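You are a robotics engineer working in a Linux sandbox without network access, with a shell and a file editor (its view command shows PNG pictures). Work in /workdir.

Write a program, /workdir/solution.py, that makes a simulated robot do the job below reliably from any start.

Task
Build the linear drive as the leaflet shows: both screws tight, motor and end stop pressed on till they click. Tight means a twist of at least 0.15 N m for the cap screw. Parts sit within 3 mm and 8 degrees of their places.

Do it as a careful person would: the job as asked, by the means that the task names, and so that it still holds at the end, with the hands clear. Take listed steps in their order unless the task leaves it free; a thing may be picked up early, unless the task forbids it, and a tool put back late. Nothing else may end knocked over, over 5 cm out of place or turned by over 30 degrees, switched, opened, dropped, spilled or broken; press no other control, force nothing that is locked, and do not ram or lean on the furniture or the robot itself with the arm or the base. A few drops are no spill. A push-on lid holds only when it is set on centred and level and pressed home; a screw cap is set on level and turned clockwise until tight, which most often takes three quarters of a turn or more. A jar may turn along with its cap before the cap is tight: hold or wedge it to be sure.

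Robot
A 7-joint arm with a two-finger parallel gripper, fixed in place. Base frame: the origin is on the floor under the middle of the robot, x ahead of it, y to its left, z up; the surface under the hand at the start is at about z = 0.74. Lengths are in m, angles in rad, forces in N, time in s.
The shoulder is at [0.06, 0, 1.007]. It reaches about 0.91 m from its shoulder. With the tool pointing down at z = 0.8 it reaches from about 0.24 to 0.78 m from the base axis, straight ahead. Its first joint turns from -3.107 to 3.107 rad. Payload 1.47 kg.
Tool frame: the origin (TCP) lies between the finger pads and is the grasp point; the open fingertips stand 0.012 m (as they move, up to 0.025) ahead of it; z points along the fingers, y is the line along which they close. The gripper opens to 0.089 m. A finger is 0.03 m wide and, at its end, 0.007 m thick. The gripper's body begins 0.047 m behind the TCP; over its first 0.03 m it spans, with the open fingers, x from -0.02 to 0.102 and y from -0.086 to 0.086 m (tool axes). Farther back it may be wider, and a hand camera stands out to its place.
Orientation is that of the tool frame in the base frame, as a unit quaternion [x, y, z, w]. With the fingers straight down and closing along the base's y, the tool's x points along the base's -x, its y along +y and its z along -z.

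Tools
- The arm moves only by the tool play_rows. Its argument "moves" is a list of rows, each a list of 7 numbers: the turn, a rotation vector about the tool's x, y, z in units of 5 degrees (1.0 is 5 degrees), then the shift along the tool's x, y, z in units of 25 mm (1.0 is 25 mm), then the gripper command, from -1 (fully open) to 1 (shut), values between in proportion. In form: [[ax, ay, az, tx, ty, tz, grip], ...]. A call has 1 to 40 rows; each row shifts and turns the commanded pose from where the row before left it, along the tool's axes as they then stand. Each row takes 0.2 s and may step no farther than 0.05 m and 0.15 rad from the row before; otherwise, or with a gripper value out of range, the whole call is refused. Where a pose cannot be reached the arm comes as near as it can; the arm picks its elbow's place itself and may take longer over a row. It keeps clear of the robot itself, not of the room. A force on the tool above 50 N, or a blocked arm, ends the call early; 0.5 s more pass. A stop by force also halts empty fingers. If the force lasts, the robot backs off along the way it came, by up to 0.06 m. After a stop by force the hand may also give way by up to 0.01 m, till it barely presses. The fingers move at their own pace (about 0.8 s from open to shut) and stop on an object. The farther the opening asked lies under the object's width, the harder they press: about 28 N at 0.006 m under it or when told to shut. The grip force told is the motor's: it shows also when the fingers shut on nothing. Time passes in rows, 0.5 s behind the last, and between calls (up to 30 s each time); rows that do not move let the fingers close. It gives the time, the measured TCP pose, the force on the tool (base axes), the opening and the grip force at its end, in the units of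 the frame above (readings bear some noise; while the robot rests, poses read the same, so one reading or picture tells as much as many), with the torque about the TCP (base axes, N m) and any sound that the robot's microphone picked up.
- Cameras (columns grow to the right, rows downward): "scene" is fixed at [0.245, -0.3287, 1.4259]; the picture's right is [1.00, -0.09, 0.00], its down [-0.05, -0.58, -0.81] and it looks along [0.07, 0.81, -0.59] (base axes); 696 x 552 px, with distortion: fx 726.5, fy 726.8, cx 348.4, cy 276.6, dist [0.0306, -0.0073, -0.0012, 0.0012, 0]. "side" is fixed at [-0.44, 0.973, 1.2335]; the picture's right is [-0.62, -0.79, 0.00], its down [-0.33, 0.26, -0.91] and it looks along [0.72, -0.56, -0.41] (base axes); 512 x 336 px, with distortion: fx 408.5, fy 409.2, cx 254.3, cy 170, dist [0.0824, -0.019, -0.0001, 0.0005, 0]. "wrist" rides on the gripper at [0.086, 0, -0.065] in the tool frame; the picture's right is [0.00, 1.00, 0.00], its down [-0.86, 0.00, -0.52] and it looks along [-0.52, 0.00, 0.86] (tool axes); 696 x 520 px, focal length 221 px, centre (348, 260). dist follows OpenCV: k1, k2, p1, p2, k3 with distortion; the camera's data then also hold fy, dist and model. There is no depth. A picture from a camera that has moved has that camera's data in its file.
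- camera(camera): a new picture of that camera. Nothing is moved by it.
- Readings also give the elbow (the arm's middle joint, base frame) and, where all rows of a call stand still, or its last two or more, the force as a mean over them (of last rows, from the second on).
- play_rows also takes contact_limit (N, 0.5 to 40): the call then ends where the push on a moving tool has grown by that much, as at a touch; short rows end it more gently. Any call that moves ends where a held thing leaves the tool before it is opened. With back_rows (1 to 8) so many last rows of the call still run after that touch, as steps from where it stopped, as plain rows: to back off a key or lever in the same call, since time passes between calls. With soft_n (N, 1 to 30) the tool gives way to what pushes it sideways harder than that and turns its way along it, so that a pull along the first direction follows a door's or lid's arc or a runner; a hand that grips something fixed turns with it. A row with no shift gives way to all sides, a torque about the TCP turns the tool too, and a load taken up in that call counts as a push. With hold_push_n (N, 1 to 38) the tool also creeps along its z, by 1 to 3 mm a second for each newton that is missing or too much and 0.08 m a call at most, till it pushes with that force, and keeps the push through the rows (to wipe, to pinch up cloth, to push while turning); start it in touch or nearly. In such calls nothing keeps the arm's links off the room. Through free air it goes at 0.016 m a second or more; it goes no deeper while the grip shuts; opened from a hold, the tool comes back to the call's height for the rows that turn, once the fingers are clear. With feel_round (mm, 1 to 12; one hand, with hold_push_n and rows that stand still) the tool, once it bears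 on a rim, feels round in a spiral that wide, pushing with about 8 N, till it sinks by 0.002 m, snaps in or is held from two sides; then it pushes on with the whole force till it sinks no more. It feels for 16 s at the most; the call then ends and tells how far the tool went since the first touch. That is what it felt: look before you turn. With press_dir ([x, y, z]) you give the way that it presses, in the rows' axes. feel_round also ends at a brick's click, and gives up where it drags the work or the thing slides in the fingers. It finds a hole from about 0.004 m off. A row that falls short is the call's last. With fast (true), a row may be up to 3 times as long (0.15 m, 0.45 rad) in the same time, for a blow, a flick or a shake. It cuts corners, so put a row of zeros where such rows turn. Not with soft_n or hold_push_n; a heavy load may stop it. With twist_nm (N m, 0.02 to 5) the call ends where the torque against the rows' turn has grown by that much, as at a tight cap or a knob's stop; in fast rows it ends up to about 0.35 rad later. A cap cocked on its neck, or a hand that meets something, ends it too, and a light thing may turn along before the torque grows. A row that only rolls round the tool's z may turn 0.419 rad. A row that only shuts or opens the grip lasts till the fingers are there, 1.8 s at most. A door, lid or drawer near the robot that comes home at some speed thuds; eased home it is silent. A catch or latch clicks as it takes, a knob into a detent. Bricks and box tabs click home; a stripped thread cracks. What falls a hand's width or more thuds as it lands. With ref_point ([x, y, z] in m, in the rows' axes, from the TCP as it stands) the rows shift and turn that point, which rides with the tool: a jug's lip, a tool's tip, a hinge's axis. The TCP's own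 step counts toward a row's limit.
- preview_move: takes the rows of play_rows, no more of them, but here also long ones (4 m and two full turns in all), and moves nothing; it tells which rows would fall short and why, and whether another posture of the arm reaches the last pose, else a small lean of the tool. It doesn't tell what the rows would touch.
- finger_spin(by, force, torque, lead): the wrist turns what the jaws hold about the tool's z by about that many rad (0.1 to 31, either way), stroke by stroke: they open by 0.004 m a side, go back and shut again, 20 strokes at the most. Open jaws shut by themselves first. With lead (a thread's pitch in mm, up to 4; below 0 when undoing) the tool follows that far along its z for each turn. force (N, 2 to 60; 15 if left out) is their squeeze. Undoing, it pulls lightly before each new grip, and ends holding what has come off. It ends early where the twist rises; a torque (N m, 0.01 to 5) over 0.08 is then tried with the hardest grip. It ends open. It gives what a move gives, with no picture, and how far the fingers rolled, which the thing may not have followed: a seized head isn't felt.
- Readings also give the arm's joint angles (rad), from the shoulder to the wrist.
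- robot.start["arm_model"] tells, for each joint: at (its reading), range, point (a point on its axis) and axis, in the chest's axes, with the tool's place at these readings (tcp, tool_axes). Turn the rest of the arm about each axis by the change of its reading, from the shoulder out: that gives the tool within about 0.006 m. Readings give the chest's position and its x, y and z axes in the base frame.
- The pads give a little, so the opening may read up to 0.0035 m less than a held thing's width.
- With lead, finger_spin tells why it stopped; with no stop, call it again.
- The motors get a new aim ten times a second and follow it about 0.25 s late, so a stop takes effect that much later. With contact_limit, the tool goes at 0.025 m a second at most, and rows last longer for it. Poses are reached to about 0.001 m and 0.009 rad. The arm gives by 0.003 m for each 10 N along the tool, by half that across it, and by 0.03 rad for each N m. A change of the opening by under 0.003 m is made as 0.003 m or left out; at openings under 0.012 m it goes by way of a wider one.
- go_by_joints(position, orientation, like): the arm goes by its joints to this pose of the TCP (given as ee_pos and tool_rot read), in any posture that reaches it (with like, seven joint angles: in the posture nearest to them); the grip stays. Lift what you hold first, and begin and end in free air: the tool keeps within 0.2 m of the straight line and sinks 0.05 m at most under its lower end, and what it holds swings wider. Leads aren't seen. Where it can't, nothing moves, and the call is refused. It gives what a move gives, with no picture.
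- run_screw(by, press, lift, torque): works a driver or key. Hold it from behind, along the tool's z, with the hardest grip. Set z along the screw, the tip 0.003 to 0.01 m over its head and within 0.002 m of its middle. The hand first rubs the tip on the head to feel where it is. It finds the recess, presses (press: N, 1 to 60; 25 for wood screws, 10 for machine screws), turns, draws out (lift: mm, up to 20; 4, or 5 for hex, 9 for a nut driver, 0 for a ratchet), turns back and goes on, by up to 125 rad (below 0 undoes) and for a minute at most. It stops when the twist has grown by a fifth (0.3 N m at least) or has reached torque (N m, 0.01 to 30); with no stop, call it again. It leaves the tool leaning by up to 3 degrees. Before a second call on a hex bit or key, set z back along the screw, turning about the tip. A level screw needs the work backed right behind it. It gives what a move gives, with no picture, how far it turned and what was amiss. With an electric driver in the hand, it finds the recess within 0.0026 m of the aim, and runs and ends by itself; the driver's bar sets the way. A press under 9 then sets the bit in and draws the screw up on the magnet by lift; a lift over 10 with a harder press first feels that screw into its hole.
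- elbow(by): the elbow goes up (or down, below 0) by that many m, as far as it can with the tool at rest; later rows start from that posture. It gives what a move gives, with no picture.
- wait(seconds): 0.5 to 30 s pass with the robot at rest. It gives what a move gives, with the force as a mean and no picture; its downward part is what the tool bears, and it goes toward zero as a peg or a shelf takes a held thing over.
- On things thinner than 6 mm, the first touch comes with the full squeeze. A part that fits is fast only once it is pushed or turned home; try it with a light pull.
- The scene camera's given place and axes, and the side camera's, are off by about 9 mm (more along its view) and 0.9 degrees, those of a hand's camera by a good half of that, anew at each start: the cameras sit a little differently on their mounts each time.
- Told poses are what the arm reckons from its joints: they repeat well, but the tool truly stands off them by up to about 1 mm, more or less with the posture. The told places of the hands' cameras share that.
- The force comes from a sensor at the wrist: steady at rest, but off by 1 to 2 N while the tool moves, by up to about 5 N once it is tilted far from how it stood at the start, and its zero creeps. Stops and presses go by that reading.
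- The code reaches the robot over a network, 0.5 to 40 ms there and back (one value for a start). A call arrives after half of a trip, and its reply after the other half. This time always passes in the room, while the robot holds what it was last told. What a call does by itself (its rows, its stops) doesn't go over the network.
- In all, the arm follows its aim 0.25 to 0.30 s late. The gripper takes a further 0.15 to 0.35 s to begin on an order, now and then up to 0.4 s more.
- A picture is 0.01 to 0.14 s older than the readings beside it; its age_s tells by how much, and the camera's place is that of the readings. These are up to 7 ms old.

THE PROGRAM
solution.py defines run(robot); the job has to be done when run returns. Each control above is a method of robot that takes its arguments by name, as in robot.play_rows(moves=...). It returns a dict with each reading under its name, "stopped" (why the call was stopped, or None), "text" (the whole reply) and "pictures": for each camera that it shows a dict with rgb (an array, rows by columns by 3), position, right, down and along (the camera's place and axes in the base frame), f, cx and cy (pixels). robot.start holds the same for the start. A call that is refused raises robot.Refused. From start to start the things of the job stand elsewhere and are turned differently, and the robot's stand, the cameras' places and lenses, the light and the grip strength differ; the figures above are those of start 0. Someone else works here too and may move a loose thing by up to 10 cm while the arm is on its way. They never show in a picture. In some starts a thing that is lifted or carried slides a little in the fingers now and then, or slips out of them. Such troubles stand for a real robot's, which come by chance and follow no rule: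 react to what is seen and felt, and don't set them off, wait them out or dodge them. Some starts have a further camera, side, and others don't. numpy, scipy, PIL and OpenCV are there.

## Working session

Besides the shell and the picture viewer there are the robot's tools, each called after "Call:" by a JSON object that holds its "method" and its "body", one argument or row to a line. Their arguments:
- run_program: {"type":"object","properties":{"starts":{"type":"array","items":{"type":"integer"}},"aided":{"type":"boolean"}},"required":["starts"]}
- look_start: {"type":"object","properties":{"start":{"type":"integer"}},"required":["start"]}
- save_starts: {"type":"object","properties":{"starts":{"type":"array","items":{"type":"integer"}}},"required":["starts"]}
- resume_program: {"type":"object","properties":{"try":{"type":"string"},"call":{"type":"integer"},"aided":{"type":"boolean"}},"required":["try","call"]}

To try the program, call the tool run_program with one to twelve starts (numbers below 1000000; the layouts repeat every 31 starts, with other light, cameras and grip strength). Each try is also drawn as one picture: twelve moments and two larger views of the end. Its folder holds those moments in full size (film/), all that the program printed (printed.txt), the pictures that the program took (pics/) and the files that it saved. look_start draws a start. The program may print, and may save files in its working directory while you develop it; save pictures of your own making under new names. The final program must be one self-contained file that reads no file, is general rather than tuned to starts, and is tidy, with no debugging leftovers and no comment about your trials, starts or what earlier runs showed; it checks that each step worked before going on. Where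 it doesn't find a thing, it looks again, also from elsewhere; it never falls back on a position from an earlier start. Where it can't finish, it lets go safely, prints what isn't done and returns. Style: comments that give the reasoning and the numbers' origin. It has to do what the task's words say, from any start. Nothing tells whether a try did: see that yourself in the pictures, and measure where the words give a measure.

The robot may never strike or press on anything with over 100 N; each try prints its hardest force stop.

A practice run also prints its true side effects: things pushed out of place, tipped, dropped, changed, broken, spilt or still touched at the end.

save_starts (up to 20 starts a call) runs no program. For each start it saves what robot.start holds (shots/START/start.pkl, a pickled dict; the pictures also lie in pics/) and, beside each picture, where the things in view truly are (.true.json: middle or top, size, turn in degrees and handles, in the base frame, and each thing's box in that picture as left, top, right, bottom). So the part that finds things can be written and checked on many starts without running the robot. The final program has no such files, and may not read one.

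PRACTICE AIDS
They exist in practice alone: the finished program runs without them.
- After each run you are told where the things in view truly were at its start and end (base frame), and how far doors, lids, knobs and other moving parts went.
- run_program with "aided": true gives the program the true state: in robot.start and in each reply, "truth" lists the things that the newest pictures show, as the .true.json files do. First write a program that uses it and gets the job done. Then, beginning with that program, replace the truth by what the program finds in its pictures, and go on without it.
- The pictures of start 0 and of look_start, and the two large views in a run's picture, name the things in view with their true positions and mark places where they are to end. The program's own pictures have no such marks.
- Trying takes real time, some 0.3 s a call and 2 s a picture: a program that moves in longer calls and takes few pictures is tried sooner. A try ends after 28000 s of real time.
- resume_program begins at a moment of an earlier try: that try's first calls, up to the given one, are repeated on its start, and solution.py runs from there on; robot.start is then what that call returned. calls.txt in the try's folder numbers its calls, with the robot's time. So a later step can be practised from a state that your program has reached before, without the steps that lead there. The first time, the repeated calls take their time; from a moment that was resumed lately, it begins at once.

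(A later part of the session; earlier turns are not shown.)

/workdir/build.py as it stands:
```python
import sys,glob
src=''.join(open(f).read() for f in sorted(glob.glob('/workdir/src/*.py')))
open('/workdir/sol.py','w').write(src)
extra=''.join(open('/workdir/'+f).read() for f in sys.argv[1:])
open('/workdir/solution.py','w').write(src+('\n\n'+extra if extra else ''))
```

```bash
cd /workdir && cat src/d_vision.py
```

```text
# ---------------------------------------------------------------- pictures

# Colours as logarithms against the green bench, which takes out the light's colour and the exposure:
# red over green, blue over green, brightness.
COLOURS = {"bench": (0, 0, 0), "shade": (0.02, 0.01, -0.3), "light": (0.17, 0.11, 0.2), "grey": (0.17, 0.13, -0.3),
           "dark": (0.17, 0.13, -0.85), "dark in green light": (0.02, 0.03, -0.85), "blue": (-0.45, 0.63, -0.55),
           "pale blue": (-0.15, 0.45, -0.45), "green": (-0.5, -0.22, -0.3), "red": (0.96, 0.07, -0.67),
           "orange": (0.7, -0.22, -0.2), "yellow": (0.36, -0.85, 0.12), "brass": (0.42, -0.48, -0.3),
           "dull brass": (0.17, -0.22, -0.55)}
HIDDEN, EXPLAINED = len(COLOURS), len(COLOURS) + 1              # labels of pixels that tell nothing
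# How well each colour suits a paint, from 0 to 1: metal glints and mirrors the bench, and paint is darker in shade.
LOOKS = {"steel": {"light": 1, "grey": 1, "dark": 1, "dark in green light": 1, "shade": 0.25},
         "light": {"light": 1, "grey": 1}, "dark": {"dark": 1, "dark in green light": 1, "grey": 0.4, "shade": 0.25},
         "brass": {"brass": 1, "yellow": 1, "dull brass": 1, "light": 0.5, "grey": 0.4},
         "yellow": {"yellow": 1, "brass": 0.9, "dull brass": 0.6}, "orange": {"orange": 1, "red": 0.8},
         "red": {"red": 1, "orange": 0.6}, "blue": {"blue": 1, "pale blue": 1}, "green": {"green": 1},
         "print": dict.fromkeys(list(COLOURS)[2:], 1)}


def looks(paint):
    return np.array([LOOKS[paint].get(colour, 0) for colour in COLOURS] + [0, 0])


def camera_pose(picture):
    return pose(picture["position"], turn_of(np.c_[picture["right"], picture["down"], picture["along"]]))


class Shot:
    """A picture with the pose of its camera (x right, y down, z along), which is carrier times mount."""

    def __init__(self, picture, carrier, mount, hand=()):
        self.carrier, self.mount, self.hand = carrier, mount, list(hand)
        self.focal, self.centre = picture["f"], np.array([picture["cx"], picture["cy"]])
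        self.image = cv2.GaussianBlur(picture["rgb"].astype(np.float32), (0, 0), 0.6)
        self.bounds = np.array(self.image.shape[1::-1]) - 1

    @property
    def camera(self):
        return self.carrier @ self.mount

    def project(self, points, camera=None):
        local = apply(inv(self.camera if camera is None else camera), points)
        return local[..., :2] / np.maximum(local[..., 2:], 5 * MM) * self.focal + self.centre

    def mask(self, things, margin, paint=None):
        """The pixels that these things cover, or their parts of one paint, and so many pixels round them."""
        covered = np.zeros(self.image.shape[:2], np.uint8)
        solids = [(apply(thing.pose, hull), its) for thing in things
                  for hull, its in zip(thing.shape.hulls, thing.shape.paints)]
        for points, its in sorted(solids, key=lambda solid: round(solid[0][:, 2].max(), 3)):    # high ones hide low
            points = points[apply(inv(self.camera), points)[:, 2] > 8 * MM]
            if len(points):
                corners = cv2.convexHull(np.int32(self.project(points).round()))
                cv2.fillConvexPoly(covered, corners, int(paint in (None, its)))
        return cv2.dilate(covered, np.ones((2 * margin + 1,) * 2)) > 0

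    def labels(self):
        """For each pixel the number of the nearest of the COLOURS; HIDDEN on the hand and the picture's border."""
        red, green, blue = np.log(self.image + 8).transpose(2, 0, 1)
        colour = np.stack([red - green, blue - green, green], -1)
        greenness = -colour[..., 0] - colour[..., 1]
        bench = colour[(greenness > 0.2) & (greenness < 0.6)]
        colour = (colour - np.median(bench if len(bench) else colour.reshape(-1, 3), 0)) * [1, 1, 0.25]
        known = np.array(list(COLOURS.values())) * [1, 1, 0.25]
        labels = np.argmax(colour @ known.T - (known ** 2).sum(1) / 2, -1).astype(np.uint8)
        labels[self.mask(self.hand, 4)] = labels[[0, -1]] = labels[:, [0, -1]] = HIDDEN
        return labels

    def unexplained(self, shape, things):
        """The labels, but EXPLAINED where a colour of this shape may just as well come from a known thing."""
        labels, own = self.labels.copy(), np.max([looks(paint) for paint in shape.paints], 0)
        for paint in {paint for thing in things for paint in thing.shape.paints}:
            shared = (own > 0.3) & (looks(paint) > 0.3)
            if shared.any():
                labels[self.mask(things, 8 if paint == "print" else 1, paint) & shared[self.labels]] = EXPLAINED
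        return labels

    def look_up(self, points, image=None):
        """The labels where these points lie in the picture, or the values of another image there."""
        x, y = np.moveaxis(np.int32(np.clip(self.project(points) + 0.5, 0, self.bounds)), -1, 0)
        return (self.labels if image is None else image)[y, x]

    def sees(self, points, things):
        """Which of the points lie in the picture with nothing before them."""
        pixels = self.project(points)
        seen = ((pixels > 6) & (pixels < self.bounds - 6)).all(1)
        steps = 0.003 * 1.12 ** np.arange(50)                    # shares of the way to the camera, fine at first
        sight = points[seen, None] + steps[:, None] * (self.camera[:3, 3] - points[seen, None])
        sight = sight.reshape(-1, 3)
        hidden = (distance(things, sight, MM) < -0.02 * MM) | (distance(self.hand, sight, 2 * MM) < MM)
        seen[seen] = ~hidden.reshape(-1, len(steps)).any(1)
        return seen

    def slopes(self, pixels, normals, offsets):
        """How sharply the colour changes across each edge point, at these offsets along its normal."""
        spots = pixels[:, None] + offsets[:, None] * normals[:, None]
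        change = 0
        for along in (-0.8, 0.0, 0.8):
            for across in (-0.6, 0.6):
                where = np.float32(spots + (across * normals + along * normals[:, ::-1] * [1, -1])[:, None])
                change = change + np.sign(across) * cv2.remap(self.image, where, None, cv2.INTER_CUBIC)
        return norm(change, axis=2) / 3


class Edges:
    """The edge points of a thing that one shot shows, and where in the picture they are found."""

    def __init__(self, shot, thing, others):
        self.shot = shot
        points, along = thing.shape.edges(apply(inv(thing.pose), shot.camera[:3, 3]))
        seen = shot.sees(apply(thing.pose, points), [thing, *others])
        self.points, self.along = points[seen], along[seen]
        self.normals = self.lay(thing.pose)[1]

    def lay(self, where):
        pixels = self.shot.project(apply(where, self.points))
        along = self.shot.project(apply(where, self.points + 0.1 * MM * self.along)) - pixels
        return pixels, unit(along)[:, ::-1] * [1, -1]

    def measure(self, where, reach):
        """Look for the sharpest change within reach pixels across each point; near ones are preferred."""
        pixels, self.normals = self.lay(where)
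        offsets = np.arange(-reach, reach + 0.01, 0.25)
        slopes = self.shot.slopes(pixels, self.normals, offsets)
        tops = (slopes[:, 1:-1] >= slopes[:, :-2]) & (slopes[:, 1:-1] >= slopes[:, 2:])
        best = np.argmax(tops * slopes[:, 1:-1] * np.exp(-(offsets[1:-1] / reach) ** 2), 1)
        rows = np.arange(len(best))
        before, top, after = (slopes[rows, best + k] for k in range(3))
        self.offsets = offsets[best + 1] + 0.125 * (before - after) / np.minimum(before - 2 * top + after, -1e-3)
        self.weights = tops[rows, best] * np.clip((top - 5) / 15, 0, 1)      # grain alone gives slopes up to 5
        self.found = pixels + np.clip(self.offsets, -reach, reach)[:, None] * self.normals

    def misses(self, where, mount=None):
        camera = None if mount is None else self.shot.carrier @ mount
        pixels = self.shot.project(apply(where, self.points), camera)
        return ((pixels - self.found) * self.normals).sum(1) * self.weights

    def scores(self, places):
        """For a stack of poses, how much edge of the right direction lies under the points."""
        pixels = np.float32(self.shot.project(apply(places, self.points)))
        normals = np.float32(self.normals)
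        ahead, behind = (cv2.remap(self.shot.image, pixels + k * normals, None, cv2.INTER_LINEAR) for k in (1, -1))
        return np.tanh(norm(ahead - behind, axis=2) / 40).sum(1)


class Likeness(Edges):
    """The edges of a held thing just where the hand's camera showed them, so that errors of the shape cancel."""

    def __init__(self, shot, thing, others):
        super().__init__(shot, thing, others)
        self.swings = np.zeros(1) if thing.name == "key" else np.arange(-20, 21) * MM / 2
        if len(self.points):
            self.measure(thing.pose, 2.5)
            back, clear = inv(thing.pose) @ shot.camera, self.weights > 0.1
            depth = apply(inv(back), self.points)[:, 2:]
            self.points = apply(back, np.c_[(self.found - shot.centre) / shot.focal * depth, depth])[clear]
            self.along, self.normals = self.along[clear], self.normals[clear]

    def follow(self, hold, shot):
        """The thing's pose in the hand now, if it has clearly slid (by up to 3 cm) or swung from hold; else hold.

        One picture hardly shows a move along the line of sight, so only what weight can do is allowed for. A swing
        of the key doesn't show, as its handle hides its shaft.
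        """
        if len(self.points) < 10:
            return hold
        self.shot, across = shot, shot.carrier[:3, 1]
        up = unit(UP - across * across[2])
        pivot = pose(apply(shot.carrier, (0, 0, 0.015)), turn_of(np.c_[up, np.cross(across, up), across]))
        lever = max(norm(apply(hold, self.points), axis=1).max(), 0.04)
        by = grid(np.r_[-120:-40:2, -40:21] * MM / 4, [0], [0], [0], [0], self.swings / lever)
        poses = pivot @ pose(by[:, :3], by[:, 3:]) @ inv(pivot) @ shot.carrier @ hold
        far = abs(by[:, 0]) + abs(by[:, 5]) * lever
        scores = self.scores(poses) / len(self.points) - 6 * far - 4 * abs(by[:, 5]) * lever
        clearly = scores.max() > scores[far < 0.6 * MM].max() + 0.05
        return inv(shot.carrier) @ poses[scores.argmax()] if clearly else hold


def grid(*spans):
    return np.stack(np.meshgrid(*spans, indexing="ij"), -1).reshape(-1, len(spans))


def fit(thing, shots, others=(), slide=0.0, turn=0.0, free=(1, 1, 0, 0, 0, 1), pivot=None):
    """Move a thing till its edges lie on the pictures' edges. Tells the share of them that do, and their number.

    free names the shifts and turns to adjust, in the frame pivot (else the base's axes at the thing's middle).
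    First the thing is tried on a grid: up to slide along that frame's x and y, and up to turn about its z.
    """
    pivot = pose(thing.middle) if pivot is None else pivot
    free = np.array(free, bool)

    def moved(by):
        return pivot @ pose(by[..., :3], by[..., 3:]) @ inv(pivot) @ start

    def edges():
        return [e for e in (Edges(shot, thing, others) for shot in shots) if len(e.points) > 5]

    start = thing.pose
    seen = edges()
    if seen and slide:
        pixel = min(norm(e.shot.camera[:3, 3] - thing.middle) / e.shot.focal for e in seen)
        shifts = np.linspace(-slide, slide, 2 * int(np.ceil(slide / pixel / 1.2)) + 1)
        tries = []
        for angle in np.linspace(-turn, turn, 2 * int(np.ceil(turn * thing.shape.size / pixel / 3)) + 1):
            places = moved(grid(shifts, shifts, [0], [0], [0], [angle]))
            score = sum(e.scores(places) for e in seen)
            tries.append((score.max(), places[score.argmax()]))
        thing.pose = start = max(tries, key=lambda pair: pair[0])[1]
        seen = edges()
    if not seen:
        return 0.0, 0

    def misses(values):
        by[free] = values * np.repeat([MM, 2 * MM / thing.shape.size], 3)[free]
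        where = moved(by)
        return np.concatenate([e.misses(where) for e in seen] + [values / 10])

    by, values = np.zeros(6), np.zeros(free.sum())
    for reach in (2.5, 2, 1.5, 1.5):
        for e in seen:
            e.measure(thing.pose, reach)
        values = least_squares(misses, values, loss="cauchy", f_scale=reach / 4, max_nfev=8).x
        misses(values)
        thing.pose = moved(by)
    on_edge = np.concatenate([e.weights * (abs(e.offsets) < 0.8) for e in seen])
    return on_edge.mean(), len(on_edge)


def calibrate(housing, shots, others, slide):
    """Find the camera's true mount: the one with which all shots show the housing in the same place."""
    seen = []
    for shot in shots:
        alone = Thing("housing", housing.pose)
        share, count = fit(alone, [shot], others, slide, slide * 3, free=(1, 1, 1, 0, 0, 1))
        if share > 0.45 and count > 120:
            seen.append(Edges(shot, alone, others))
            seen[-1].measure(alone.pose, 1.5)
    if len(seen) < 4:
        raise Trouble("too few pictures show the housing")
    start, mount = housing.pose, shots[0].mount

    def moved(x):
        return start @ pose([*x[:2] * MM, 0], UP * x[2] * MM), mount @ pose(x[3:6] * MM, x[6:] * MM)

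    def misses(x):
        where, mounted = moved(x)
        return np.concatenate([e.misses(where, mounted) for e in seen] + [x / 10])

    values = np.zeros(9)
    for scale in (3, 0.5, 0.4, 0.4):
        values = least_squares(misses, values, loss="cauchy", f_scale=scale).x
        housing.pose, found = moved(values)
        for shot in shots:
            shot.mount = found
        for e in seen:
            e.measure(housing.pose, 1.5)
    return found


def seam(shot, centre):
    """How far the seam of the closed half nuts is turned from the x axis of their frame; 0 if it doesn't show."""
    angles = np.arange(-40, 40.1, 0.5) * DEG
    side = np.sign(apply(inv(centre), shot.camera[:3, 3])[0])
    wall = apply(centre, (14.9 * side * heading(angles)[:, None] + np.outer(np.arange(3, 22), UP)) * MM)
    red = cv2.remap(shot.image[..., 0], np.float32(shot.project(wall)), None, cv2.INTER_LINEAR)
    line = abs(2 * red[5:-5] - red[:-10] - red[10:]).mean(1)    # a hairline, dark or bright, on a smooth wall
    likely = line * np.exp(-(angles[5:-5] / 0.3) ** 2)          # farther out, it is rather a glint
    return angles[5 + np.argmax(likely)] if likely.max() > 2.5 * np.median(line) else 0.0


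# ---------------------------------------------------------------- finding things

SURE = 1.15                         # a score that chance matches don't reach
REVERSIBLE = ("black bearing", "orange bearing", "ring")


@functools.cache
def swatches(shape, sight):
    """Spots on a shape and beside it as seen from a direction, and what each label there says for or against it."""
    gap = np.clip(shape.width / 8, 1.5 * MM, 8 * MM)
    ray = np.linspace(-1, 1, 41)[:, None] * shape.size * unit(np.array(sight))

    def some(points, offsets, clear):
        points = points[np.random.default_rng(0).permutation(len(points))[:200]]
        room = shape.distance((points[:, None] + offsets).reshape(-1, 3)).reshape(len(points), -1).min(1)
        return points[room > clear][:40]

    on, beside = some(shape.skin(gap, -0.5 * MM), ray[22:], -MM), some(shape.skin(gap, 1.5 * gap), ray, gap)
    paints = np.array([looks(paint) for paint in shape.paint(on)])
    votes = np.vstack([(paints - 0.5) / len(on), np.tile(0.5 - (paints > 0.5).any(0), (len(beside), 1)) / len(beside)])
    votes[:, HIDDEN:] = 0
    votes[len(on):, EXPLAINED] = 0.4 / len(beside)
    return np.vstack([on, beside]), votes


def period_of(thing):
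    return thing.shape.period if abs(thing.pose[2, 2]) > 0.999 else 2 * np.pi


def stances(name, tilts=(0,)):
    """The ways a thing is turned when it is tipped by one of these angles."""
    found = []
    for tilt in tilts:
        thing = Thing(name, pose(turn=(tilt * DEG, 0, 0)))
        step = min(20 * DEG, 1.5 * thing.shape.width / thing.shape.size)
        found += [upright((0, 0, 0), yaw) @ thing.pose for yaw in np.arange(0, period_of(thing) + 1e-6, step)]
    return found


def tumbles(name):
    """All the ways a thing may be turned after a fall: its z points everywhere, and it is spun about that."""
    shape = SHAPES[name]
    step = 22.5 * DEG if shape.size < 0.1 else np.clip(shape.width / shape.size, 9 * DEG, 15 * DEG)
    spins = upright((0, 0, 0), np.arange(0, shape.period, 30 * DEG) if shape.period > 1 else [0])
    return [tool_pose((0, 0, 0), yaw, np.pi - tilt) @ spin for tilt in np.arange(0, np.pi + 0.01, step)
            for yaw in np.linspace(0, 2 * np.pi, int(2 * np.pi * np.sin(tilt) / step) + 1, endpoint=False)
            for spin in spins]


def overlaps(thing, others):
    points = apply(thing.pose, thing.shape.skin(thing.shape.width / 5, -0.5 * MM))
    return (distance(others, points, MM) < -MM).mean() > 0.15 or any(
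        other.name == thing.name and norm(other.middle - thing.middle) < 0.01 for other in others)


def settle(thing, shots, others, slide=4 * MM, spin=False):
    """Fit a roughly placed thing to the three nearest shots that show it. With spin, every yaw is tried."""
    shape, period = thing.shape, period_of(thing)
    shots = [s for s in shots if (s.look_up(apply(thing.pose, shape.hulls[0])) != HIDDEN).mean() > 0.4]
    shots = sorted(shots, key=lambda shot: norm(shot.camera[:3, 3] - thing.middle))[:3]
    tries = []
    for yaw in np.arange(0, period, np.pi if shape.size > 0.1 else np.pi / 6) if spin and period else (0,):
        trial = Thing(thing.name, upright(thing.middle, yaw) @ pose(-thing.middle) @ thing.pose)
        share, count = fit(trial, shots, others, slide, min(period / 2, 15 * DEG), free=(1, 1, 0, 0, 0, period > 0))
        tries.append((share * count / (count + 10), trial.pose))
    share, thing.pose = max(tries, key=lambda pair: pair[0])
    return share


def bench_top(shots, centre):
    """The corners of the bench top: the hull of the widest patch of its plane that most shots show in its colour."""
    span = np.arange(-0.8, 0.8, 0.008)
    places = grid(span, span, [0]) + [*centre[:2], TABLE]
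    labels = np.array([shot.look_up(places) for shot in shots])
    green = np.uint8((labels == 0).sum(0) > 0.6 * (labels != HIDDEN).sum(0)).reshape(len(span), -1)
    patches = cv2.connectedComponents(cv2.morphologyEx(green, cv2.MORPH_OPEN, np.ones((3, 3))))[1].ravel()
    return ConvexHull(places[patches == np.argmax(np.bincount(patches)[1:]) + 1, :2])


def inside(top, places):
    """How far places lie within the bench top's edge."""
    return -(places[..., :2] @ top.equations[:, :2].T + top.equations[:, 2]).max(-1)


class Search:
    """Looks for a thing within radius of a centre, in some shots, among the known things and on the bench top."""

    def __init__(self, name, shots, others, centre, radius, top=None):
        self.name, self.shape, self.shots, self.others = name, SHAPES[name], shots, others
        self.centre, self.radius, self.top = np.array(centre), radius, top
        self.labels = [shot.unexplained(self.shape, others) for shot in shots]
        self.relief = np.full((900, 900), TABLE)                # what a thing may rest on, in cells of 2.5 mm
        for other in others:
            if other.shape.high[2] < 0.09:
                points = apply(other.pose, other.shape.skin(2 * MM, -0.3 * MM))
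                np.maximum.at(self.relief, self.cells(points), points[:, 2] + 0.3 * MM)

    def cells(self, points):
        return tuple(np.moveaxis(np.int32(np.clip((points - self.centre)[..., :2] / (2.5 * MM) + 450, 0, 899)), -1, 0))

    def rested(self, turn, places):
        """The thing turned like this with its middle over each place, let down till it touches."""
        turn = turn @ pose(-self.shape.middle)
        points = apply(turn, self.shape.skin(self.shape.width / 4, -MM))
        height = (self.relief[self.cells(places[:, None] + points)] - points[:, 2]).max(1) + MM
        height = np.maximum(height, TABLE - apply(turn, np.vstack(self.shape.hulls))[:, 2].min())
        return shifted(turn, np.c_[places[:, :2], height])

    def colours(self, poses, weights=None):
        """How well the colours fit at a stack of like poses, up to 1: its paint on it, none of its paints round it."""
        total, weight = 0, 0.1
        for i, (shot, labels) in enumerate(zip(self.shots, self.labels)):
            away = shot.camera[:3, 3] - apply(poses, self.shape.middle[None])[:, 0]
            sight = (unit(away.mean(0)) if self.radius < 0.1 else UP) @ poses[0, :3, :3]
            points, votes = swatches(self.shape, tuple(np.round(sight * 2.5) + 0.0))
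            labels = shot.look_up(apply(poses, points), labels)
            share = (labels != HIDDEN).mean(1) ** 4 * 0.3 / norm(away, axis=1) * (1 if weights is None else weights[i])
            total, weight = total + votes[np.arange(len(points)), labels].sum(1) * share, weight + share
        return total / weight

    def places(self):
        """Places worth trying, and for each how much every shot's word counts: little if something stands before it.

        They are where the shots show much of the thing's paint that nothing else accounts for, but not only that.
        """
        shape, step = self.shape, np.clip(self.shape.width / 7, 2.5 * MM, 0.012)
        span = np.arange(-self.radius, self.radius, step)
        places = grid(span, span, [0])
        places = places[norm(places, axis=1) < self.radius] + self.centre
        places = places[inside(self.top, places) > 0] if self.top else places
        places[:, 2] = self.relief[self.cells(places)] + min(shape.width / 2, shape.middle[2])
        if len(places) > 400:
            own, votes, voters = np.max([looks(paint) for paint in shape.paints], 0) > 0.5, 0, 0.1
            for shot, labels in zip(self.shots, self.labels):
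                size = int(0.8 * shape.width * shot.focal / (shot.camera[2, 3] - TABLE)) + 1
                near, wide = (shot.look_up(places, cv2.blur(np.float32(own[labels]), (k, k))) for k in (size, 4 * size))
                seen = shot.look_up(places) != HIDDEN
                votes, voters = votes + seen * near * (1.2 - wide), voters + seen
            best = np.argsort(-votes / (voters + 0.5))[:1500]
            places = places[best[votes[best] > 0.3 * np.median(votes[best[:30]])]]
        return places, np.array([0.15 + 0.85 * shot.sees(places, self.others) for shot in self.shots])

    def guesses(self, turns, count, apart):
        """The likeliest poses by colour alone, the best first; their axes lie that far apart somewhere."""
        places, weights = self.places()
        found, chosen = [], []
        for turn in turns if len(places) else ():
            poses = self.rested(turn, places)
            scores = self.colours(poses, weights)
            found += [(scores[i], poses[i]) for i in np.argsort(-scores)[:3000 // len(turns) + 1]]
        ends = np.array([[0, 0, self.shape.low[2]], [0, 0, self.shape.high[2]]])
        for score, where in sorted(found, key=lambda pair: -pair[0])[:2000]:
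            if len(chosen) == count or score < max(0.1, 0.55 * chosen[0][0] if chosen else 0):
                break
            gaps = [norm(apply(where, ends) - apply(other.pose, ends[::way]), axis=1).max()
                    for _, other in chosen for way in (1, -1)]
            if min(gaps, default=1) > apart and not overlaps(Thing(self.name, where), self.others):
                chosen.append((score, Thing(self.name, where)))
        return chosen

    def roughly(self, turns=None):
        """Matches with the thing upright or in one of these stances, the best first; colours and edges score 1 each."""
        found, size = [], self.shape.size
        for colour, thing in self.guesses(turns or stances(self.name), 6, np.clip(size, 0.02, 0.05)):
            plate = 0.1 < size < 0.3 and thing.upright          # colours don't tell its two ends apart
            share = settle(thing, self.shots, self.others, max(4 * MM, size / 12), plate)
            if not overlaps(thing, self.others):
                found.append((colour + share, thing))
        return sorted(found, key=lambda pair: -pair[0])

    def polish(self, thing):
        """Shake a guess, keep the shakes that fit colours and edges best, and so on; then lay it on the edges."""
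        shape, dice, start = self.shape, np.random.default_rng(0), thing.pose @ pose(self.shape.middle)
        shift = np.clip(shape.width / 12, 1.5 * MM, 4 * MM) + (shape.high - shape.low - shape.width).clip(0) / 12
        mean, spread = np.zeros(6), np.diag(np.r_[shift, np.full(3, 7 * DEG)] ** 2)
        for _ in range(14 if shape.size > 0.1 else 6):
            edges = [e for e in (Edges(shot, thing, self.others) for shot in self.shots) if len(e.points) > 5]
            shakes = np.vstack([mean, dice.multivariate_normal(mean, spread, 300)])
            poses = start @ pose(shakes[:, :3], shakes[:, 3:]) @ pose(-shape.middle)
            scores = self.colours(poses) + sum(e.scores(poses) / len(e.points) for e in edges) / len(self.shots)
            sunk = np.maximum(TABLE - MM - apply(poses, np.vstack(shape.hulls))[..., 2].min(1), 0)
            best = shakes[np.argsort(30 * sunk - scores)[:20]]
            mean, spread = best.mean(0), 0.25 * spread + 0.75 * (best - mean).T @ (best - mean) / 20
            thing.pose = start @ pose(mean[:3], mean[3:]) @ pose(-shape.middle)
        return fit(thing, self.shots, self.others, free=(1,) * 6)

    def judge(self, thing, share, count):
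        """A fit's rank and its score. Of two like fits, the one that accounts for more edges ranks higher."""
        score = share + self.colours(thing.pose[None])[0]
        possible = thing.bottom > TABLE - 4 * MM and not overlaps(thing, self.others)
        return (score + 0.3 * np.log1p(share * count)) * possible, score * possible, thing

    def closely(self, hint):
        """The best match in near shots and its score, however the thing is turned; hint is a pose that it may have."""
        shape, found = self.shape, []
        for where in [hint] + [t.pose for _, t in self.guesses(tumbles(self.name), 8, shape.width / 4)]:
            for thing in Thing(self.name, where), Thing(self.name, where @ shape.flip):
                found.append(self.judge(thing, *self.polish(thing)))
        rank, score, thing = max(found, key=lambda match: match[0])
        if self.name in REVERSIBLE and thing.pose[2, 2] < 0 or self.name == "spindle" and self.wrong_end(thing):
            thing.pose = thing.pose @ shape.flip
        if abs(thing.pose[2, 2]) > 0.96:                        # nearly level is level, unless it lies on something
            level = pose(thing.middle, np.cross(thing.pose[:3, 2], UP) * np.sign(thing.pose[2, 2]))
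            level = Thing(self.name, level @ pose(-thing.middle) @ thing.pose)
            level = self.judge(level, *fit(level, self.shots, self.others, free=(1, 1, 1, 0, 0, shape.period > 0)))
            even = np.ptp(self.relief[self.cells(apply(thing.pose, shape.hulls[0]))]) < MM
            if level[0] > rank - (0.3 if even or abs(thing.pose[2, 2]) > 0.997 else 0.04):
                _, score, thing = level
        ground = self.rested(pose(turn=turn_of(thing.pose)), thing.middle[None])[0]
        near = abs(ground[2, 3] - thing.pose[2, 3]) < 2.5 * MM
        thing.pose = ground if near else shifted(thing.pose, UP * max(TABLE - thing.bottom, 0))
        return score, thing

    def wrong_end(self, spindle):
        """The spindle's ends have much the same outline, but only the upper one shows the thread's stripes."""
        axis = apply(spindle.pose, np.outer(np.r_[15:58, 122:165] * MM, UP))
        stripes = sum(abs(np.diff(shot.look_up(axis, shot.image)[:, 1].reshape(2, -1))).clip(0, 30).sum(1)
                      for shot in self.shots if (shot.look_up(axis) != HIDDEN).all())
        return np.any(stripes) and stripes[0] > 1.3 * stripes[1]
```

```bash
cd /workdir && cat t45.py rec.py x2.py dev.py | cut -c1-220; python t45.py 040_start229 200 325 "spindle,gear" | cut -c1-230 | head -70
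```

```text
from vz import *
import sys
d,a,b,name=sys.argv[1],int(sys.argv[2]),int(sys.argv[3]),sys.argv[4]
for l in rec.load(d):
    if a<=l['n']<=b:
        o=l['out']
        if l['name']=='camera': print('   cam',[(t['name'][:12],t['centre'],t['yaw'],t['tilt']) for t in o['truth'] if any(k in t['name'] for k in name.split(','))]);continue
        if len(sys.argv)>5 and not o['stopped']: continue
        print('  ',l['n'],{k:v for k,v in l['kw'].items() if k not in('moves','like','position','orientation')},len(l['kw'].get('moves',[])),o['ee_pos'],'yaw %.0f'%(yaw_of(pose(turn=Rotation.from_quat(o['tool_rot']).as_r
import pickle,cv2,numpy as np,glob,os
np.set_printoptions(precision=4,suppress=True,linewidth=200)
def load(d):
    L=[];f=open(f'/workdir/runs/{d}/rec.pkl','rb')
    try:
        while 1: L.append(pickle.load(f))
    except (EOFError,pickle.UnpicklingError): pass
    files=sorted(glob.glob(f'/workdir/runs/{d}/pics/*.png'),key=lambda f:int(os.path.basename(f).split('_')[0]));files=[f for f in files if int(os.path.basename(f).split('_')[0])>0]
    cams=[l for l in L if l['name']=='camera']
    for l,f in zip(cams[::-1],files[::-1]): l['file']=f
    return L
def shots(d,tag=None): return [l for l in load(d) if l['name']=='camera' and (tag is None or l['tag'].startswith(tag))]
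def pic(l):
    p=dict(next(iter(l['out']['pictures'].values())));p['rgb']=cv2.imread(l['file'])[...,::-1].copy();return p
# ---- dev logging
import traceback as _tb
_N={'small black ball bearing':'black bearing','white gear wheel':'gear','brass pinion':'pinion','short threaded spindle':'spindle','blue housing cover':'cover','large orange ball bearing':'orange bearing','red buffer ri
def _err(job,name,where,t=None):
    seen=getattr(job.robot,'seen',None) or []
    c=[t for t in seen if _N.get(t['name'])==name]
    if not c: return '(unseen)'
    sh=SHAPES[name];m=apply(where,{'housing':(0,0,.0299)}.get(name,sh.middle))
    t=min(c,key=lambda t:norm(t['centre']-m));d=(m-t['centre'])*1e3
    dy=np.degrees(wrap(yaw_of(where)-np.radians(t['yaw']),sh.period)) if sh.period else 0
    return '(%.1f %.1f %.1f|%.0f tilt %.0f/%s)'%(*d,dy,np.degrees(tilt_of(where)),t.get('tilt'))
def _T(job): return '%d %.0fs'%(job.robot.n,job.robot.last['time_s'])
def _wrap(cls,name,after=None,before=None):
    f=getattr(cls,name)
    def g(s,*a,**k):
        if before: before(s,*a,**k)
        try: r=f(s,*a,**k)
        except (Trouble,Stuck) as e:
            if not getattr(e,'logged',0): log('   !!',_T(s) if hasattr(s,'robot') else '',name,repr(e));e.logged=1
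            raise
        if after: after(s,r,*a,**k)
        return r
    setattr(cls,name,g)
_fit0=fit;_lastfit=[0,0]
def fit(*a,**k):
    r=_fit0(*a,**k);_lastfit[:]=r;return r
_settle0=settle;_lastsettle=[0]
def settle(*a,**k):
    _lastsettle[0]=_settle0(*a,**k);return _lastsettle[0]
_wrap(Search,'roughly',lambda s,r,*a:s.radius<.5 or not r or r[0][0]<SURE and 1 and log('   rough',s.name,[(round(float(a),2),t.middle.round(3).tolist()) for a,t in r[:3]]))
_wrap(Search,'closely',lambda s,r,*a:log('   closely',s.name,'%.2f'%r[0],r[1].middle))
def _b_install(s,name,*a,**k): s.robot.tag=name;log(_T(s),'INSTALL',name)
_wrap(Work,'install',before=_b_install)
def _lean(w): return np.degrees(np.arcsin(w[2,0]))
def _b_pick(s,t,way):
    w=t.pose@way.tool;log(' ',_T(s),'pick',t.name,t.middle,'w %.0f lean %.0f cost %.1f'%(way.width*1e3,_lean(w),way.cost))
_wrap(Bench,'pick',lambda s,r,t,*a,**k:log('   picked w %.4f F %.0f err'%(s.arm.width,s.arm.reply['finger_force']),_err(s,t.name,t.pose),'share %.2f'%_lastsettle[0]),_b_pick)
def _b_ch(s): s._h=s.hold
def _a_ch(s,r):
    d=s.hold@inv(s._h);log('   ',_T(s),'hold err',_err(s,s.held.name,s.arm.pose@s.hold),'' if np.allclose(d,np.eye(4)) else 'SLID %s %.1f'%((s.hold-s._h)[:3,3]*1e3,turn_of(d)[1]/DEG))
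_wrap(Bench,'check_hold',_a_ch,_b_ch)
_wrap(Work,'insert',lambda s,r,seat,p:log('   ',_T(s),'inserted h %.1f'%(1e3*((s.arm.pose@s.hold)[2,3]-seat.goals[p,2,3])),'lean %.0f'%_lean(s.arm.pose),'guide',_err(s,s.guide.name,s.guide.pose)))
def _b_la(s,t): log('  ',_T(s),'LOOK AGAIN',t.name,t.middle,'lastfit %.2f %d'%tuple(_lastfit),_err(s,t.name,t.pose))
_wrap(Work,'look_again',lambda s,r,t:log('  ',_T(s),'found',t.name,t.middle,_err(s,t.name,t.pose)),_b_la)
_wrap(Work,'inspect',lambda s,r,t,seat,*a:log('    inspect',r,'%.2f'%_lastfit[0],'seat',_err(s,t.name,seat.goals[np.argmin(abs(yaw_of(inv(seat.goals)@t.pose)))])))
_wrap(Job,'measure_gear',lambda s,r,g,*a:log('    gear',_err(s,'gear',g.pose)))
_wrap(Job,'measure_spindle',lambda s,r:log('    spindle',_err(s,'spindle',pose(s.the('spindle').pose[:3,3],np.cross(UP,s.lean)))))
_wrap(Work,'shift',before=lambda s,t,*a:log('  SHIFT',t.name))
_wrap(Work,'clear_way',before=lambda s,t,*a:log('  CLEAR WAY',t.name))
_wrap(Work,'put_aside',before=lambda s:log('  PUT ASIDE',s.held.name))
_wrap(Job,'press_on',lambda s,r,*a:log('    click',s.arm.heard.split()))
_seam0=seam
def seam(*a):
    r=_seam0(*a);log('    seam %.1f'%(r/DEG),[t['yaw'] for t in _R[0].seen or [] if 'half' in t['name']],'housing %.0f'%(yaw_of(a[1])/DEG));return r
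_R=[0]
_wrap(Job,'squeeze',lambda s,r,*a:log('    squeeze',r[0]))
_wrap(Job,'tighten',lambda s,r,t,h:log('   ',_T(s),'tight',_err(s,'screw',t.pose)))
_wrap(Job,'orange_bearing',lambda s,r:log('    patted',_err(s,'orange bearing',s.the('orange bearing').pose)))
_wrap(Bench,'travel');_wrap(Work,'place');_wrap(Work,'persist')
_play0=Arm.play
def _play(s,rows,**o):
    if 'press_dir' in o:
        a=s.pose;r=_play0(s,rows,**o);log('      RUB' if len(rows)>20 else '      press',o['hold_push_n'],((s.pose-a)[:3,3]*1e3).round(1),s.force,s.reply.get('heard'),r);return r
    if 'twist_nm' not in o: return _play0(s,rows,**o)
    a=s.pose;r=_play0(s,rows,**o);t=o['ref_point']
    log('      stroke',s.robot.n,len(rows),'from',(apply(a,t)*1e3).round(1),'to',(apply(s.pose,t)*1e3).round(1),'yaw %.0f'%(yaw_of(inv(a)@s.pose)/DEG),'T',s.reply['ft_torque'][2],s.reply.get('heard') or '',(r or '')[:40]
Arm.play=_play
_note0=Arm.note
def _note(s,reply):
    if 'turned' in reply: log('      screw:',reply['stopped'],'turned %.1f z %.4f w %.4f'%(reply['turned'] or 0,reply['ee_pos'][2],reply['gripper_width']))
    return _note0(s,reply)
Arm.note=_note
def _a_survey(s,r):
    log(_T(s),'surveyed; mount',(inv(s.told_mount)@s.mount)[:3,3]*1e3,turn_of(inv(s.told_mount)@s.mount)/DEG)
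    s.robot.seen=list(s.robot.all.values())
    log('   ',*[t.name[:4]+_err(s,t.name,t.pose).split('|')[0] for t in s.things if t.name in _N.values()])
_wrap(Job,'survey',_a_survey)
_shoot0=Bench.shoot
def _shoot(s,picture=None):
    n=len(s.strayed);r=_shoot0(s,picture)
    for t in getattr(s.robot,'seen',None) or []: s.robot.all[(t['name'],tuple(t['centre']))]=t
    for t in s.strayed[n:]: log('    STRAYED',t.name,_err(s,t.name,t.pose))
    return r
Bench.shoot=_shoot
if globals().get('SKIP_TIGHTEN'): Job.tighten=lambda s,screw,h:None
import glob as _gl
def _dump(j,step):
    ix=lambda t:j.things.index(t) if t in j.things else None
    st=dict(step=step,n=j.robot.n,time=j.robot.last['time_s'],ee=list(j.robot.last['ee_pos']),things=[(t.name,t.pose,t.fixed,t.checked) for t in j.things],housing=ix(j.housing),guide=ix(j.guide),built=[ix(t) for t in j.b
        strayed=[ix(t) for t in j.strayed],plain={k:getattr(j,k) for k in('mount','told_mount','top','floor','lean')},arm={k:getattr(j.arm,k) for k in('opening',)},start={k:v for k,v in j.robot.start.items() if k in('arm
    _pk.dump(st,open('state_%d.pkl'%j.robot.n,'wb'));log('STEP',j.robot.n,step)
def _find_state(r):
    if not r.start['time_s']: return None
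    for f in sorted(_gl.glob('/workdir/runs/*/state_*.pkl'),reverse=True):
        st=_pk.load(open(f,'rb'))
        if abs(st['time']-r.start['time_s'])<(3 if globals().get('LOOSE_MATCH') else 1.0) and norm(np.array(st['ee'])-r.start['ee_pos'])<4e-4 and f.split('/')[-2].split('start')[1].split('_')[0]==_os.getcwd().split('star
    raise SystemExit('no state %s %s'%(r.start['time_s'],r.start['ee_pos']))
_init0=Job.__init__
def _init(j,r):
    j.st=st=_find_state(r)
    if st:
        r.n=st['n'];r.start={**st['last'],**st['start'],**r.start};r.last=r.start
        if 'wrist' not in (r.start.get('pictures') or {}): r.start['pictures']={'wrist':dict(position=[0,0,0],right=[1,0,0],down=[0,1,0],along=[0,0,1])}
    _init0(j,r)
    if st:
        j.things=[]
        for n,p,f,c in st['things']: j.add(Thing(n,p),f).checked=c
        j.housing,j.guide=j.things[st['housing']],j.things[st['guide']];j.built=[j.things[i] for i in st['built']];j.strayed=[j.things[i] for i in st['strayed']]
        j.__dict__.update(st['plain']);j.arm.__dict__.update(st['arm'])
Job.__init__=_init
_steps0=Job.steps
def _steps(j):
    out={};S=_steps0(j);names=list(S)
    def mk(n):
        def f():
            if j.housing: _dump(j,n)
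            if n==globals().get('STOP_AT'): raise SystemExit
            try: return S[n]()
            except Exception as e:
                if not isinstance(e,(Trouble,Stuck)): log(_tb.format_exc())
                else: log('STUCK',repr(e))
                raise
        return f
    return {n:mk(n) for n in names[names.index(j.st['step']) if j.st else 0:]}
Job.steps=_steps
_run0=run
def run(robot):
    r=_R[0]=Rec(robot);r.all={};r.seen=None
    try: _run0(r)
    except SystemExit as e: print('exit',e)
    except Exception: log(_tb.format_exc());print(_tb.format_exc()[-300:])
    import resource
    log('END',r.n,r.last['time_s'],'cpu %.0f'%_tm.process_time(),'MB',resource.getrusage(0).ru_maxrss//1024)
# ---- dev wrapper (appended by build.py)
import os as _os, pickle as _pk, time as _tm, builtins as _bi
_LOG = open('log.txt', 'w') if 'runs' in _os.getcwd() else None
np.set_printoptions(precision=4, suppress=True, linewidth=200)
def log(*a):
    _bi.print(*a, file=_LOG, flush=True)
class Rec:
    def __init__(s, r):
        s.r = r; s.start = r.start; s.Refused = r.Refused; s.n = 0; s.last = r.start; s.f = open('rec.pkl', 'wb'); s.tag = ''; s.truth = {}
        _pk.dump(dict(n=0, name='start', kw={}, out={k: v for k, v in r.start.items() if k != 'pictures'}), s.f)
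    def __getattr__(s, name):
        def call(**kw):
            t = _tm.time()
            try: out = getattr(s.r, name)(**kw)
            except s.r.Refused as e:
                log('   !! REFUSED', name, np.round(kw.get('position', 0), 3), np.round(kw.get('like', 0), 2), 'from', s.last['joint angles'], str(e)[:300])
                if globals().get('STOP_REFUSED'): raise SystemExit
                raise
            s.n += 1
            o = {k: v for k, v in out.items() if k != 'pictures'}
            o['pictures'] = {c: {k: v for k, v in p.items() if k != 'rgb'} for c, p in (out.get('pictures') or {}).items()}
            if name == 'camera': s.seen = out.get('truth')
            else: s.last = o; o.pop('truth', None)
            _pk.dump(dict(n=s.n, name=name, kw=kw, out=o, real=_tm.time() - t, tag=s.tag, last=s.last), s.f); s.f.flush()
            return out
        return call
   cam [('white gear w', [0.289, 0.531, 0.773], 122.0, 0), ('short thread', [0.46, 0.445, 0.835], -45.0, 0), ('gear housing', [0.304, 0.516, 0.77], -45.0, 0)]
   201 {} 0 [0.2621, 0.5491, 0.8447] yaw -23 [0.0, -0.1, 0.1]  
   202 {} 0 [0.2764, 0.57, 0.8447] yaw -60 [0.1, -0.6, 0.2]  
   203 {} 1 [0.2762, 0.5697, 0.8445] yaw -60 [0.2, -0.5, 0.2]  
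   cam [('white gear w', [0.289, 0.531, 0.773], 122.0, 0), ('short thread', [0.46, 0.445, 0.835], -45.0, 0), ('gear housing', [0.304, 0.516, 0.77], -45.0, 0)]
   205 {} 2 [0.2762, 0.5698, 0.8445] yaw -60 [0.3, -0.6, 0.3]  
   206 {} 6 [0.2748, 0.5699, 0.9769] yaw -60 [0.0, -0.3, 0.4]  
   207 {} 0 [0.3745, 0.5156, 0.9762] yaw -30 [-0.2, 0.0, 0.3]  
   208 {} 0 [0.4596, 0.4458, 0.9755] yaw -0 [-0.1, -0.4, 0.5]  
   209 {} 1 [0.4596, 0.4459, 0.9749] yaw -0 [-0.4, -0.1, 0.5]  
   210 {} 2 [0.4586, 0.4453, 0.9618] yaw 0 [-0.2, -0.1, 0.2]  
   cam [('white gear w', [0.289, 0.531, 0.773], 122.0, 0), ('short thread', [0.46, 0.445, 0.835], -45.0, 0), ('gear housing', [0.304, 0.516, 0.77], -45.0, 0)]
   212 {} 2 [0.4569, 0.446, 0.9567] yaw -0 [0.1, 0.0, 0.4]  
   213 {} 2 [0.457, 0.4459, 0.9568] yaw -0 [0.1, 0.0, 0.5]  
   214 {} 2 [0.456, 0.4454, 0.9578] yaw -0 [0.5, -0.3, 0.2]  
   215 {} 2 [0.4559, 0.4454, 0.9569] yaw 0 [0.2, 0.2, 0.2]  
   216 {'contact_limit': 4} 10 [0.4566, 0.4456, 0.9119] yaw -0 [0.1, -0.1, 0.4]  
   217 {} 2 [0.4566, 0.4456, 0.9119] yaw -0 [0.0, -0.3, 0.4]  
   cam [('white gear w', [0.289, 0.531, 0.773], 122.0, 0), ('short thread', [0.46, 0.446, 0.835], -45.0, 0), ('gear housing', [0.304, 0.516, 0.77], -45.0, 0)]
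   219 {} 6 [0.4571, 0.4452, 0.9614] yaw -0 [-0.3, -0.3, -2.3]  
   220 {} 2 [0.457, 0.4453, 0.978] yaw -0 [0.0, 0.3, -2.2]  
   221 {} 0 [0.292, 0.5296, 0.9761] yaw 45 [-0.1, -0.2, -2.5]  
   222 {} 1 [0.2904, 0.5302, 0.9766] yaw 45 [0.0, -0.2, -2.5]  
   223 {} 2 [0.2901, 0.5295, 0.9737] yaw 45 [-0.1, -0.3, -2.1]  
   cam [('white gear w', [0.289, 0.531, 0.773], 122.0, 0), ('short thread', [0.292, 0.532, 0.876], 0.0, 0), ('gear housing', [0.304, 0.516, 0.77], -45.0, 0)]
   225 {'contact_limit': 12} 2 [0.29, 0.5295, 0.9738] yaw 45 [-0.2, -0.2, -2.2]  
   226 {'contact_limit': 4} 5 [0.2901, 0.5303, 0.9569] yaw 45 [-0.1, -0.2, -2.4]  
   227 {'contact_limit': 3} 40 [0.29, 0.5307, 0.939] yaw 45 [-0.1, 0.0, -1.8]  stopped in row 19:
   cam [('white gear w', [0.29, 0.531, 0.773], 122.0, 0), ('short thread', [0.291, 0.532, 0.842], 0.0, 1), ('gear housing', [0.304, 0.516, 0.77], -45.0, 0)]
   229 {} 2 [0.2902, 0.5306, 0.9421] yaw 45 [-0.2, -0.5, -2.5]  
   230 {'contact_limit': 12} 2 [0.2905, 0.5295, 0.9418] yaw 49 [-0.5, -0.1, -2.4]  
   231 {'contact_limit': 12} 2 [0.2889, 0.53, 0.9419] yaw 49 [-0.5, -0.5, -2.1]  
   232 {'contact_limit': 12} 2 [0.2906, 0.5297, 0.9422] yaw 49 [0.1, -0.4, -2.2]  
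   233 {'contact_limit': 12} 2 [0.2904, 0.5305, 0.9422] yaw 49 [0.1, -0.3, -2.2]  
   234 {'contact_limit': 3} 32 [0.2899, 0.5303, 0.939] yaw 49 [0.1, -0.1, -1.6]  stopped in row 7: 
   cam [('white gear w', [0.29, 0.53, 0.773], 124.0, 0), ('short thread', [0.291, 0.531, 0.842], 4.0, 1), ('gear housing', [0.304, 0.516, 0.77], -45.0, 0)]
   236 {} 2 [0.2899, 0.5302, 0.9416] yaw 49 [0.1, -0.1, -2.3]  
   237 {'contact_limit': 12} 3 [0.2904, 0.5294, 0.9421] yaw 41 [-0.3, 0.3, -2.7]  
   238 {'contact_limit': 12} 2 [0.2897, 0.5304, 0.9414] yaw 41 [-0.5, -0.5, -2.5]  
   239 {'contact_limit': 12} 2 [0.29, 0.5295, 0.9417] yaw 41 [-0.6, 0.1, -2.2]  
   240 {'contact_limit': 12} 2 [0.2899, 0.5299, 0.942] yaw 41 [-0.7, 0.1, -2.2]  
   241 {'contact_limit': 3} 32 [0.2897, 0.5304, 0.9392] yaw 40 [-0.6, 0.1, -1.4]  stopped in row 6: 
   cam [('white gear w', [0.291, 0.531, 0.774], 119.0, 1), ('short thread', [0.291, 0.531, 0.842], -5.0, 1), ('gear housing', [0.304, 0.516, 0.77], -45.0, 0)]
   243 {} 2 [0.29, 0.5306, 0.942] yaw 41 [-0.2, -0.3, -2.6]  
   244 {'contact_limit': 12} 4 [0.2901, 0.529, 0.942] yaw 54 [-0.7, -0.5, -1.8]  
   245 {'contact_limit': 12} 2 [0.2909, 0.5306, 0.9425] yaw 54 [0.1, -0.3, -2.0]  
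   246 {'contact_limit': 12} 2 [0.2895, 0.5297, 0.9409] yaw 53 [-0.2, -0.3, -1.9]  
   247 {'contact_limit': 12} 2 [0.29, 0.5299, 0.9425] yaw 54 [-0.4, -0.3, -2.4]  
   248 {'contact_limit': 3} 33 [0.29, 0.5299, 0.9389] yaw 54 [-0.3, -0.5, -1.5]  stopped in row 5: 
   cam [('white gear w', [0.29, 0.531, 0.773], 126.0, 0), ('short thread', [0.291, 0.532, 0.842], 8.0, 1), ('gear housing', [0.304, 0.516, 0.77], -45.0, 0)]
   250 {} 2 [0.2899, 0.5301, 0.9423] yaw 54 [-0.4, -0.4, -2.4]  
   251 {'contact_limit': 12} 4 [0.2894, 0.5299, 0.9424] yaw 37 [-0.6, -0.1, -2.4]  
   252 {'contact_limit': 12} 2 [0.2905, 0.5297, 0.9424] yaw 37 [-0.7, 0.3, -0.7]  
   253 {'contact_limit': 12} 2 [0.2903, 0.5296, 0.942] yaw 37 [-0.4, -0.3, -0.8]  
   254 {'contact_limit': 12} 2 [0.2896, 0.5292, 0.9422] yaw 36 [0.1, -0.1, -2.3]  
   255 {'contact_limit': 3} 36 [0.2897, 0.5294, 0.9391] yaw 36 [0.2, 0.1, -1.5]  stopped in row 6: 
   cam [('white gear w', [0.29, 0.531, 0.774], 115.0, 1), ('short thread', [0.291, 0.531, 0.842], -9.0, 1), ('gear housing', [0.304, 0.516, 0.77], -45.0, 0)]
   257 {} 2 [0.2897, 0.5294, 0.9422] yaw 36 [-0.3, 0.0, -2.1]  
   258 {'contact_limit': 12} 5 [0.2898, 0.5297, 0.9418] yaw 58 [0.1, -0.4, -2.4]  
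   259 {'contact_limit': 12} 2 [0.2898, 0.5297, 0.9418] yaw 58 [0.0, -0.3, -2.3]  
   260 {'contact_limit': 12} 2 [0.2908, 0.5297, 0.9433] yaw 58 [-0.3, -0.6, -2.3]  
   261 {'contact_limit': 12} 2 [0.2895, 0.5306, 0.9429] yaw 58 [0.2, 0.0, -1.0]  
   262 {'contact_limit': 3} 36 [0.2894, 0.5302, 0.9388] yaw 58 [-0.3, -0.2, -1.4]  stopped in row 6: 
   cam [('white gear w', [0.29, 0.531, 0.774], 130.0, 0), ('short thread', [0.291, 0.532, 0.842], 12.0, 1), ('gear housing', [0.304, 0.516, 0.77], -45.0, 0)]
   264 {} 2 [0.2897, 0.5305, 0.9424] yaw 58 [-0.1, -0.1, -2.2]  
   265 {'contact_limit': 12} 6 [0.2897, 0.5301, 0.9422] yaw 33 [-0.1, -0.5, -2.4]  
   266 {'contact_limit': 3} 36 [0.2895, 0.5301, 0.9392] yaw 33 [0.0, -0.6, -1.9]  stopped in row 5: 
   cam [('white gear w', [0.29, 0.531, 0.774], 112.0, 1), ('short thread', [0.291, 0.531, 0.842], -12.0, 1), ('gear housing', [0.304, 0.516, 0.77], -45.0, 0)]
   268 {} 2 [0.2897, 0.5298, 0.9424] yaw 33 [-0.3, -0.4, -2.5]  
   269 {'contact_limit': 12} 7 [0.2899, 0.5297, 0.9425] yaw 62 [-0.1, -0.3, -2.0]  
```

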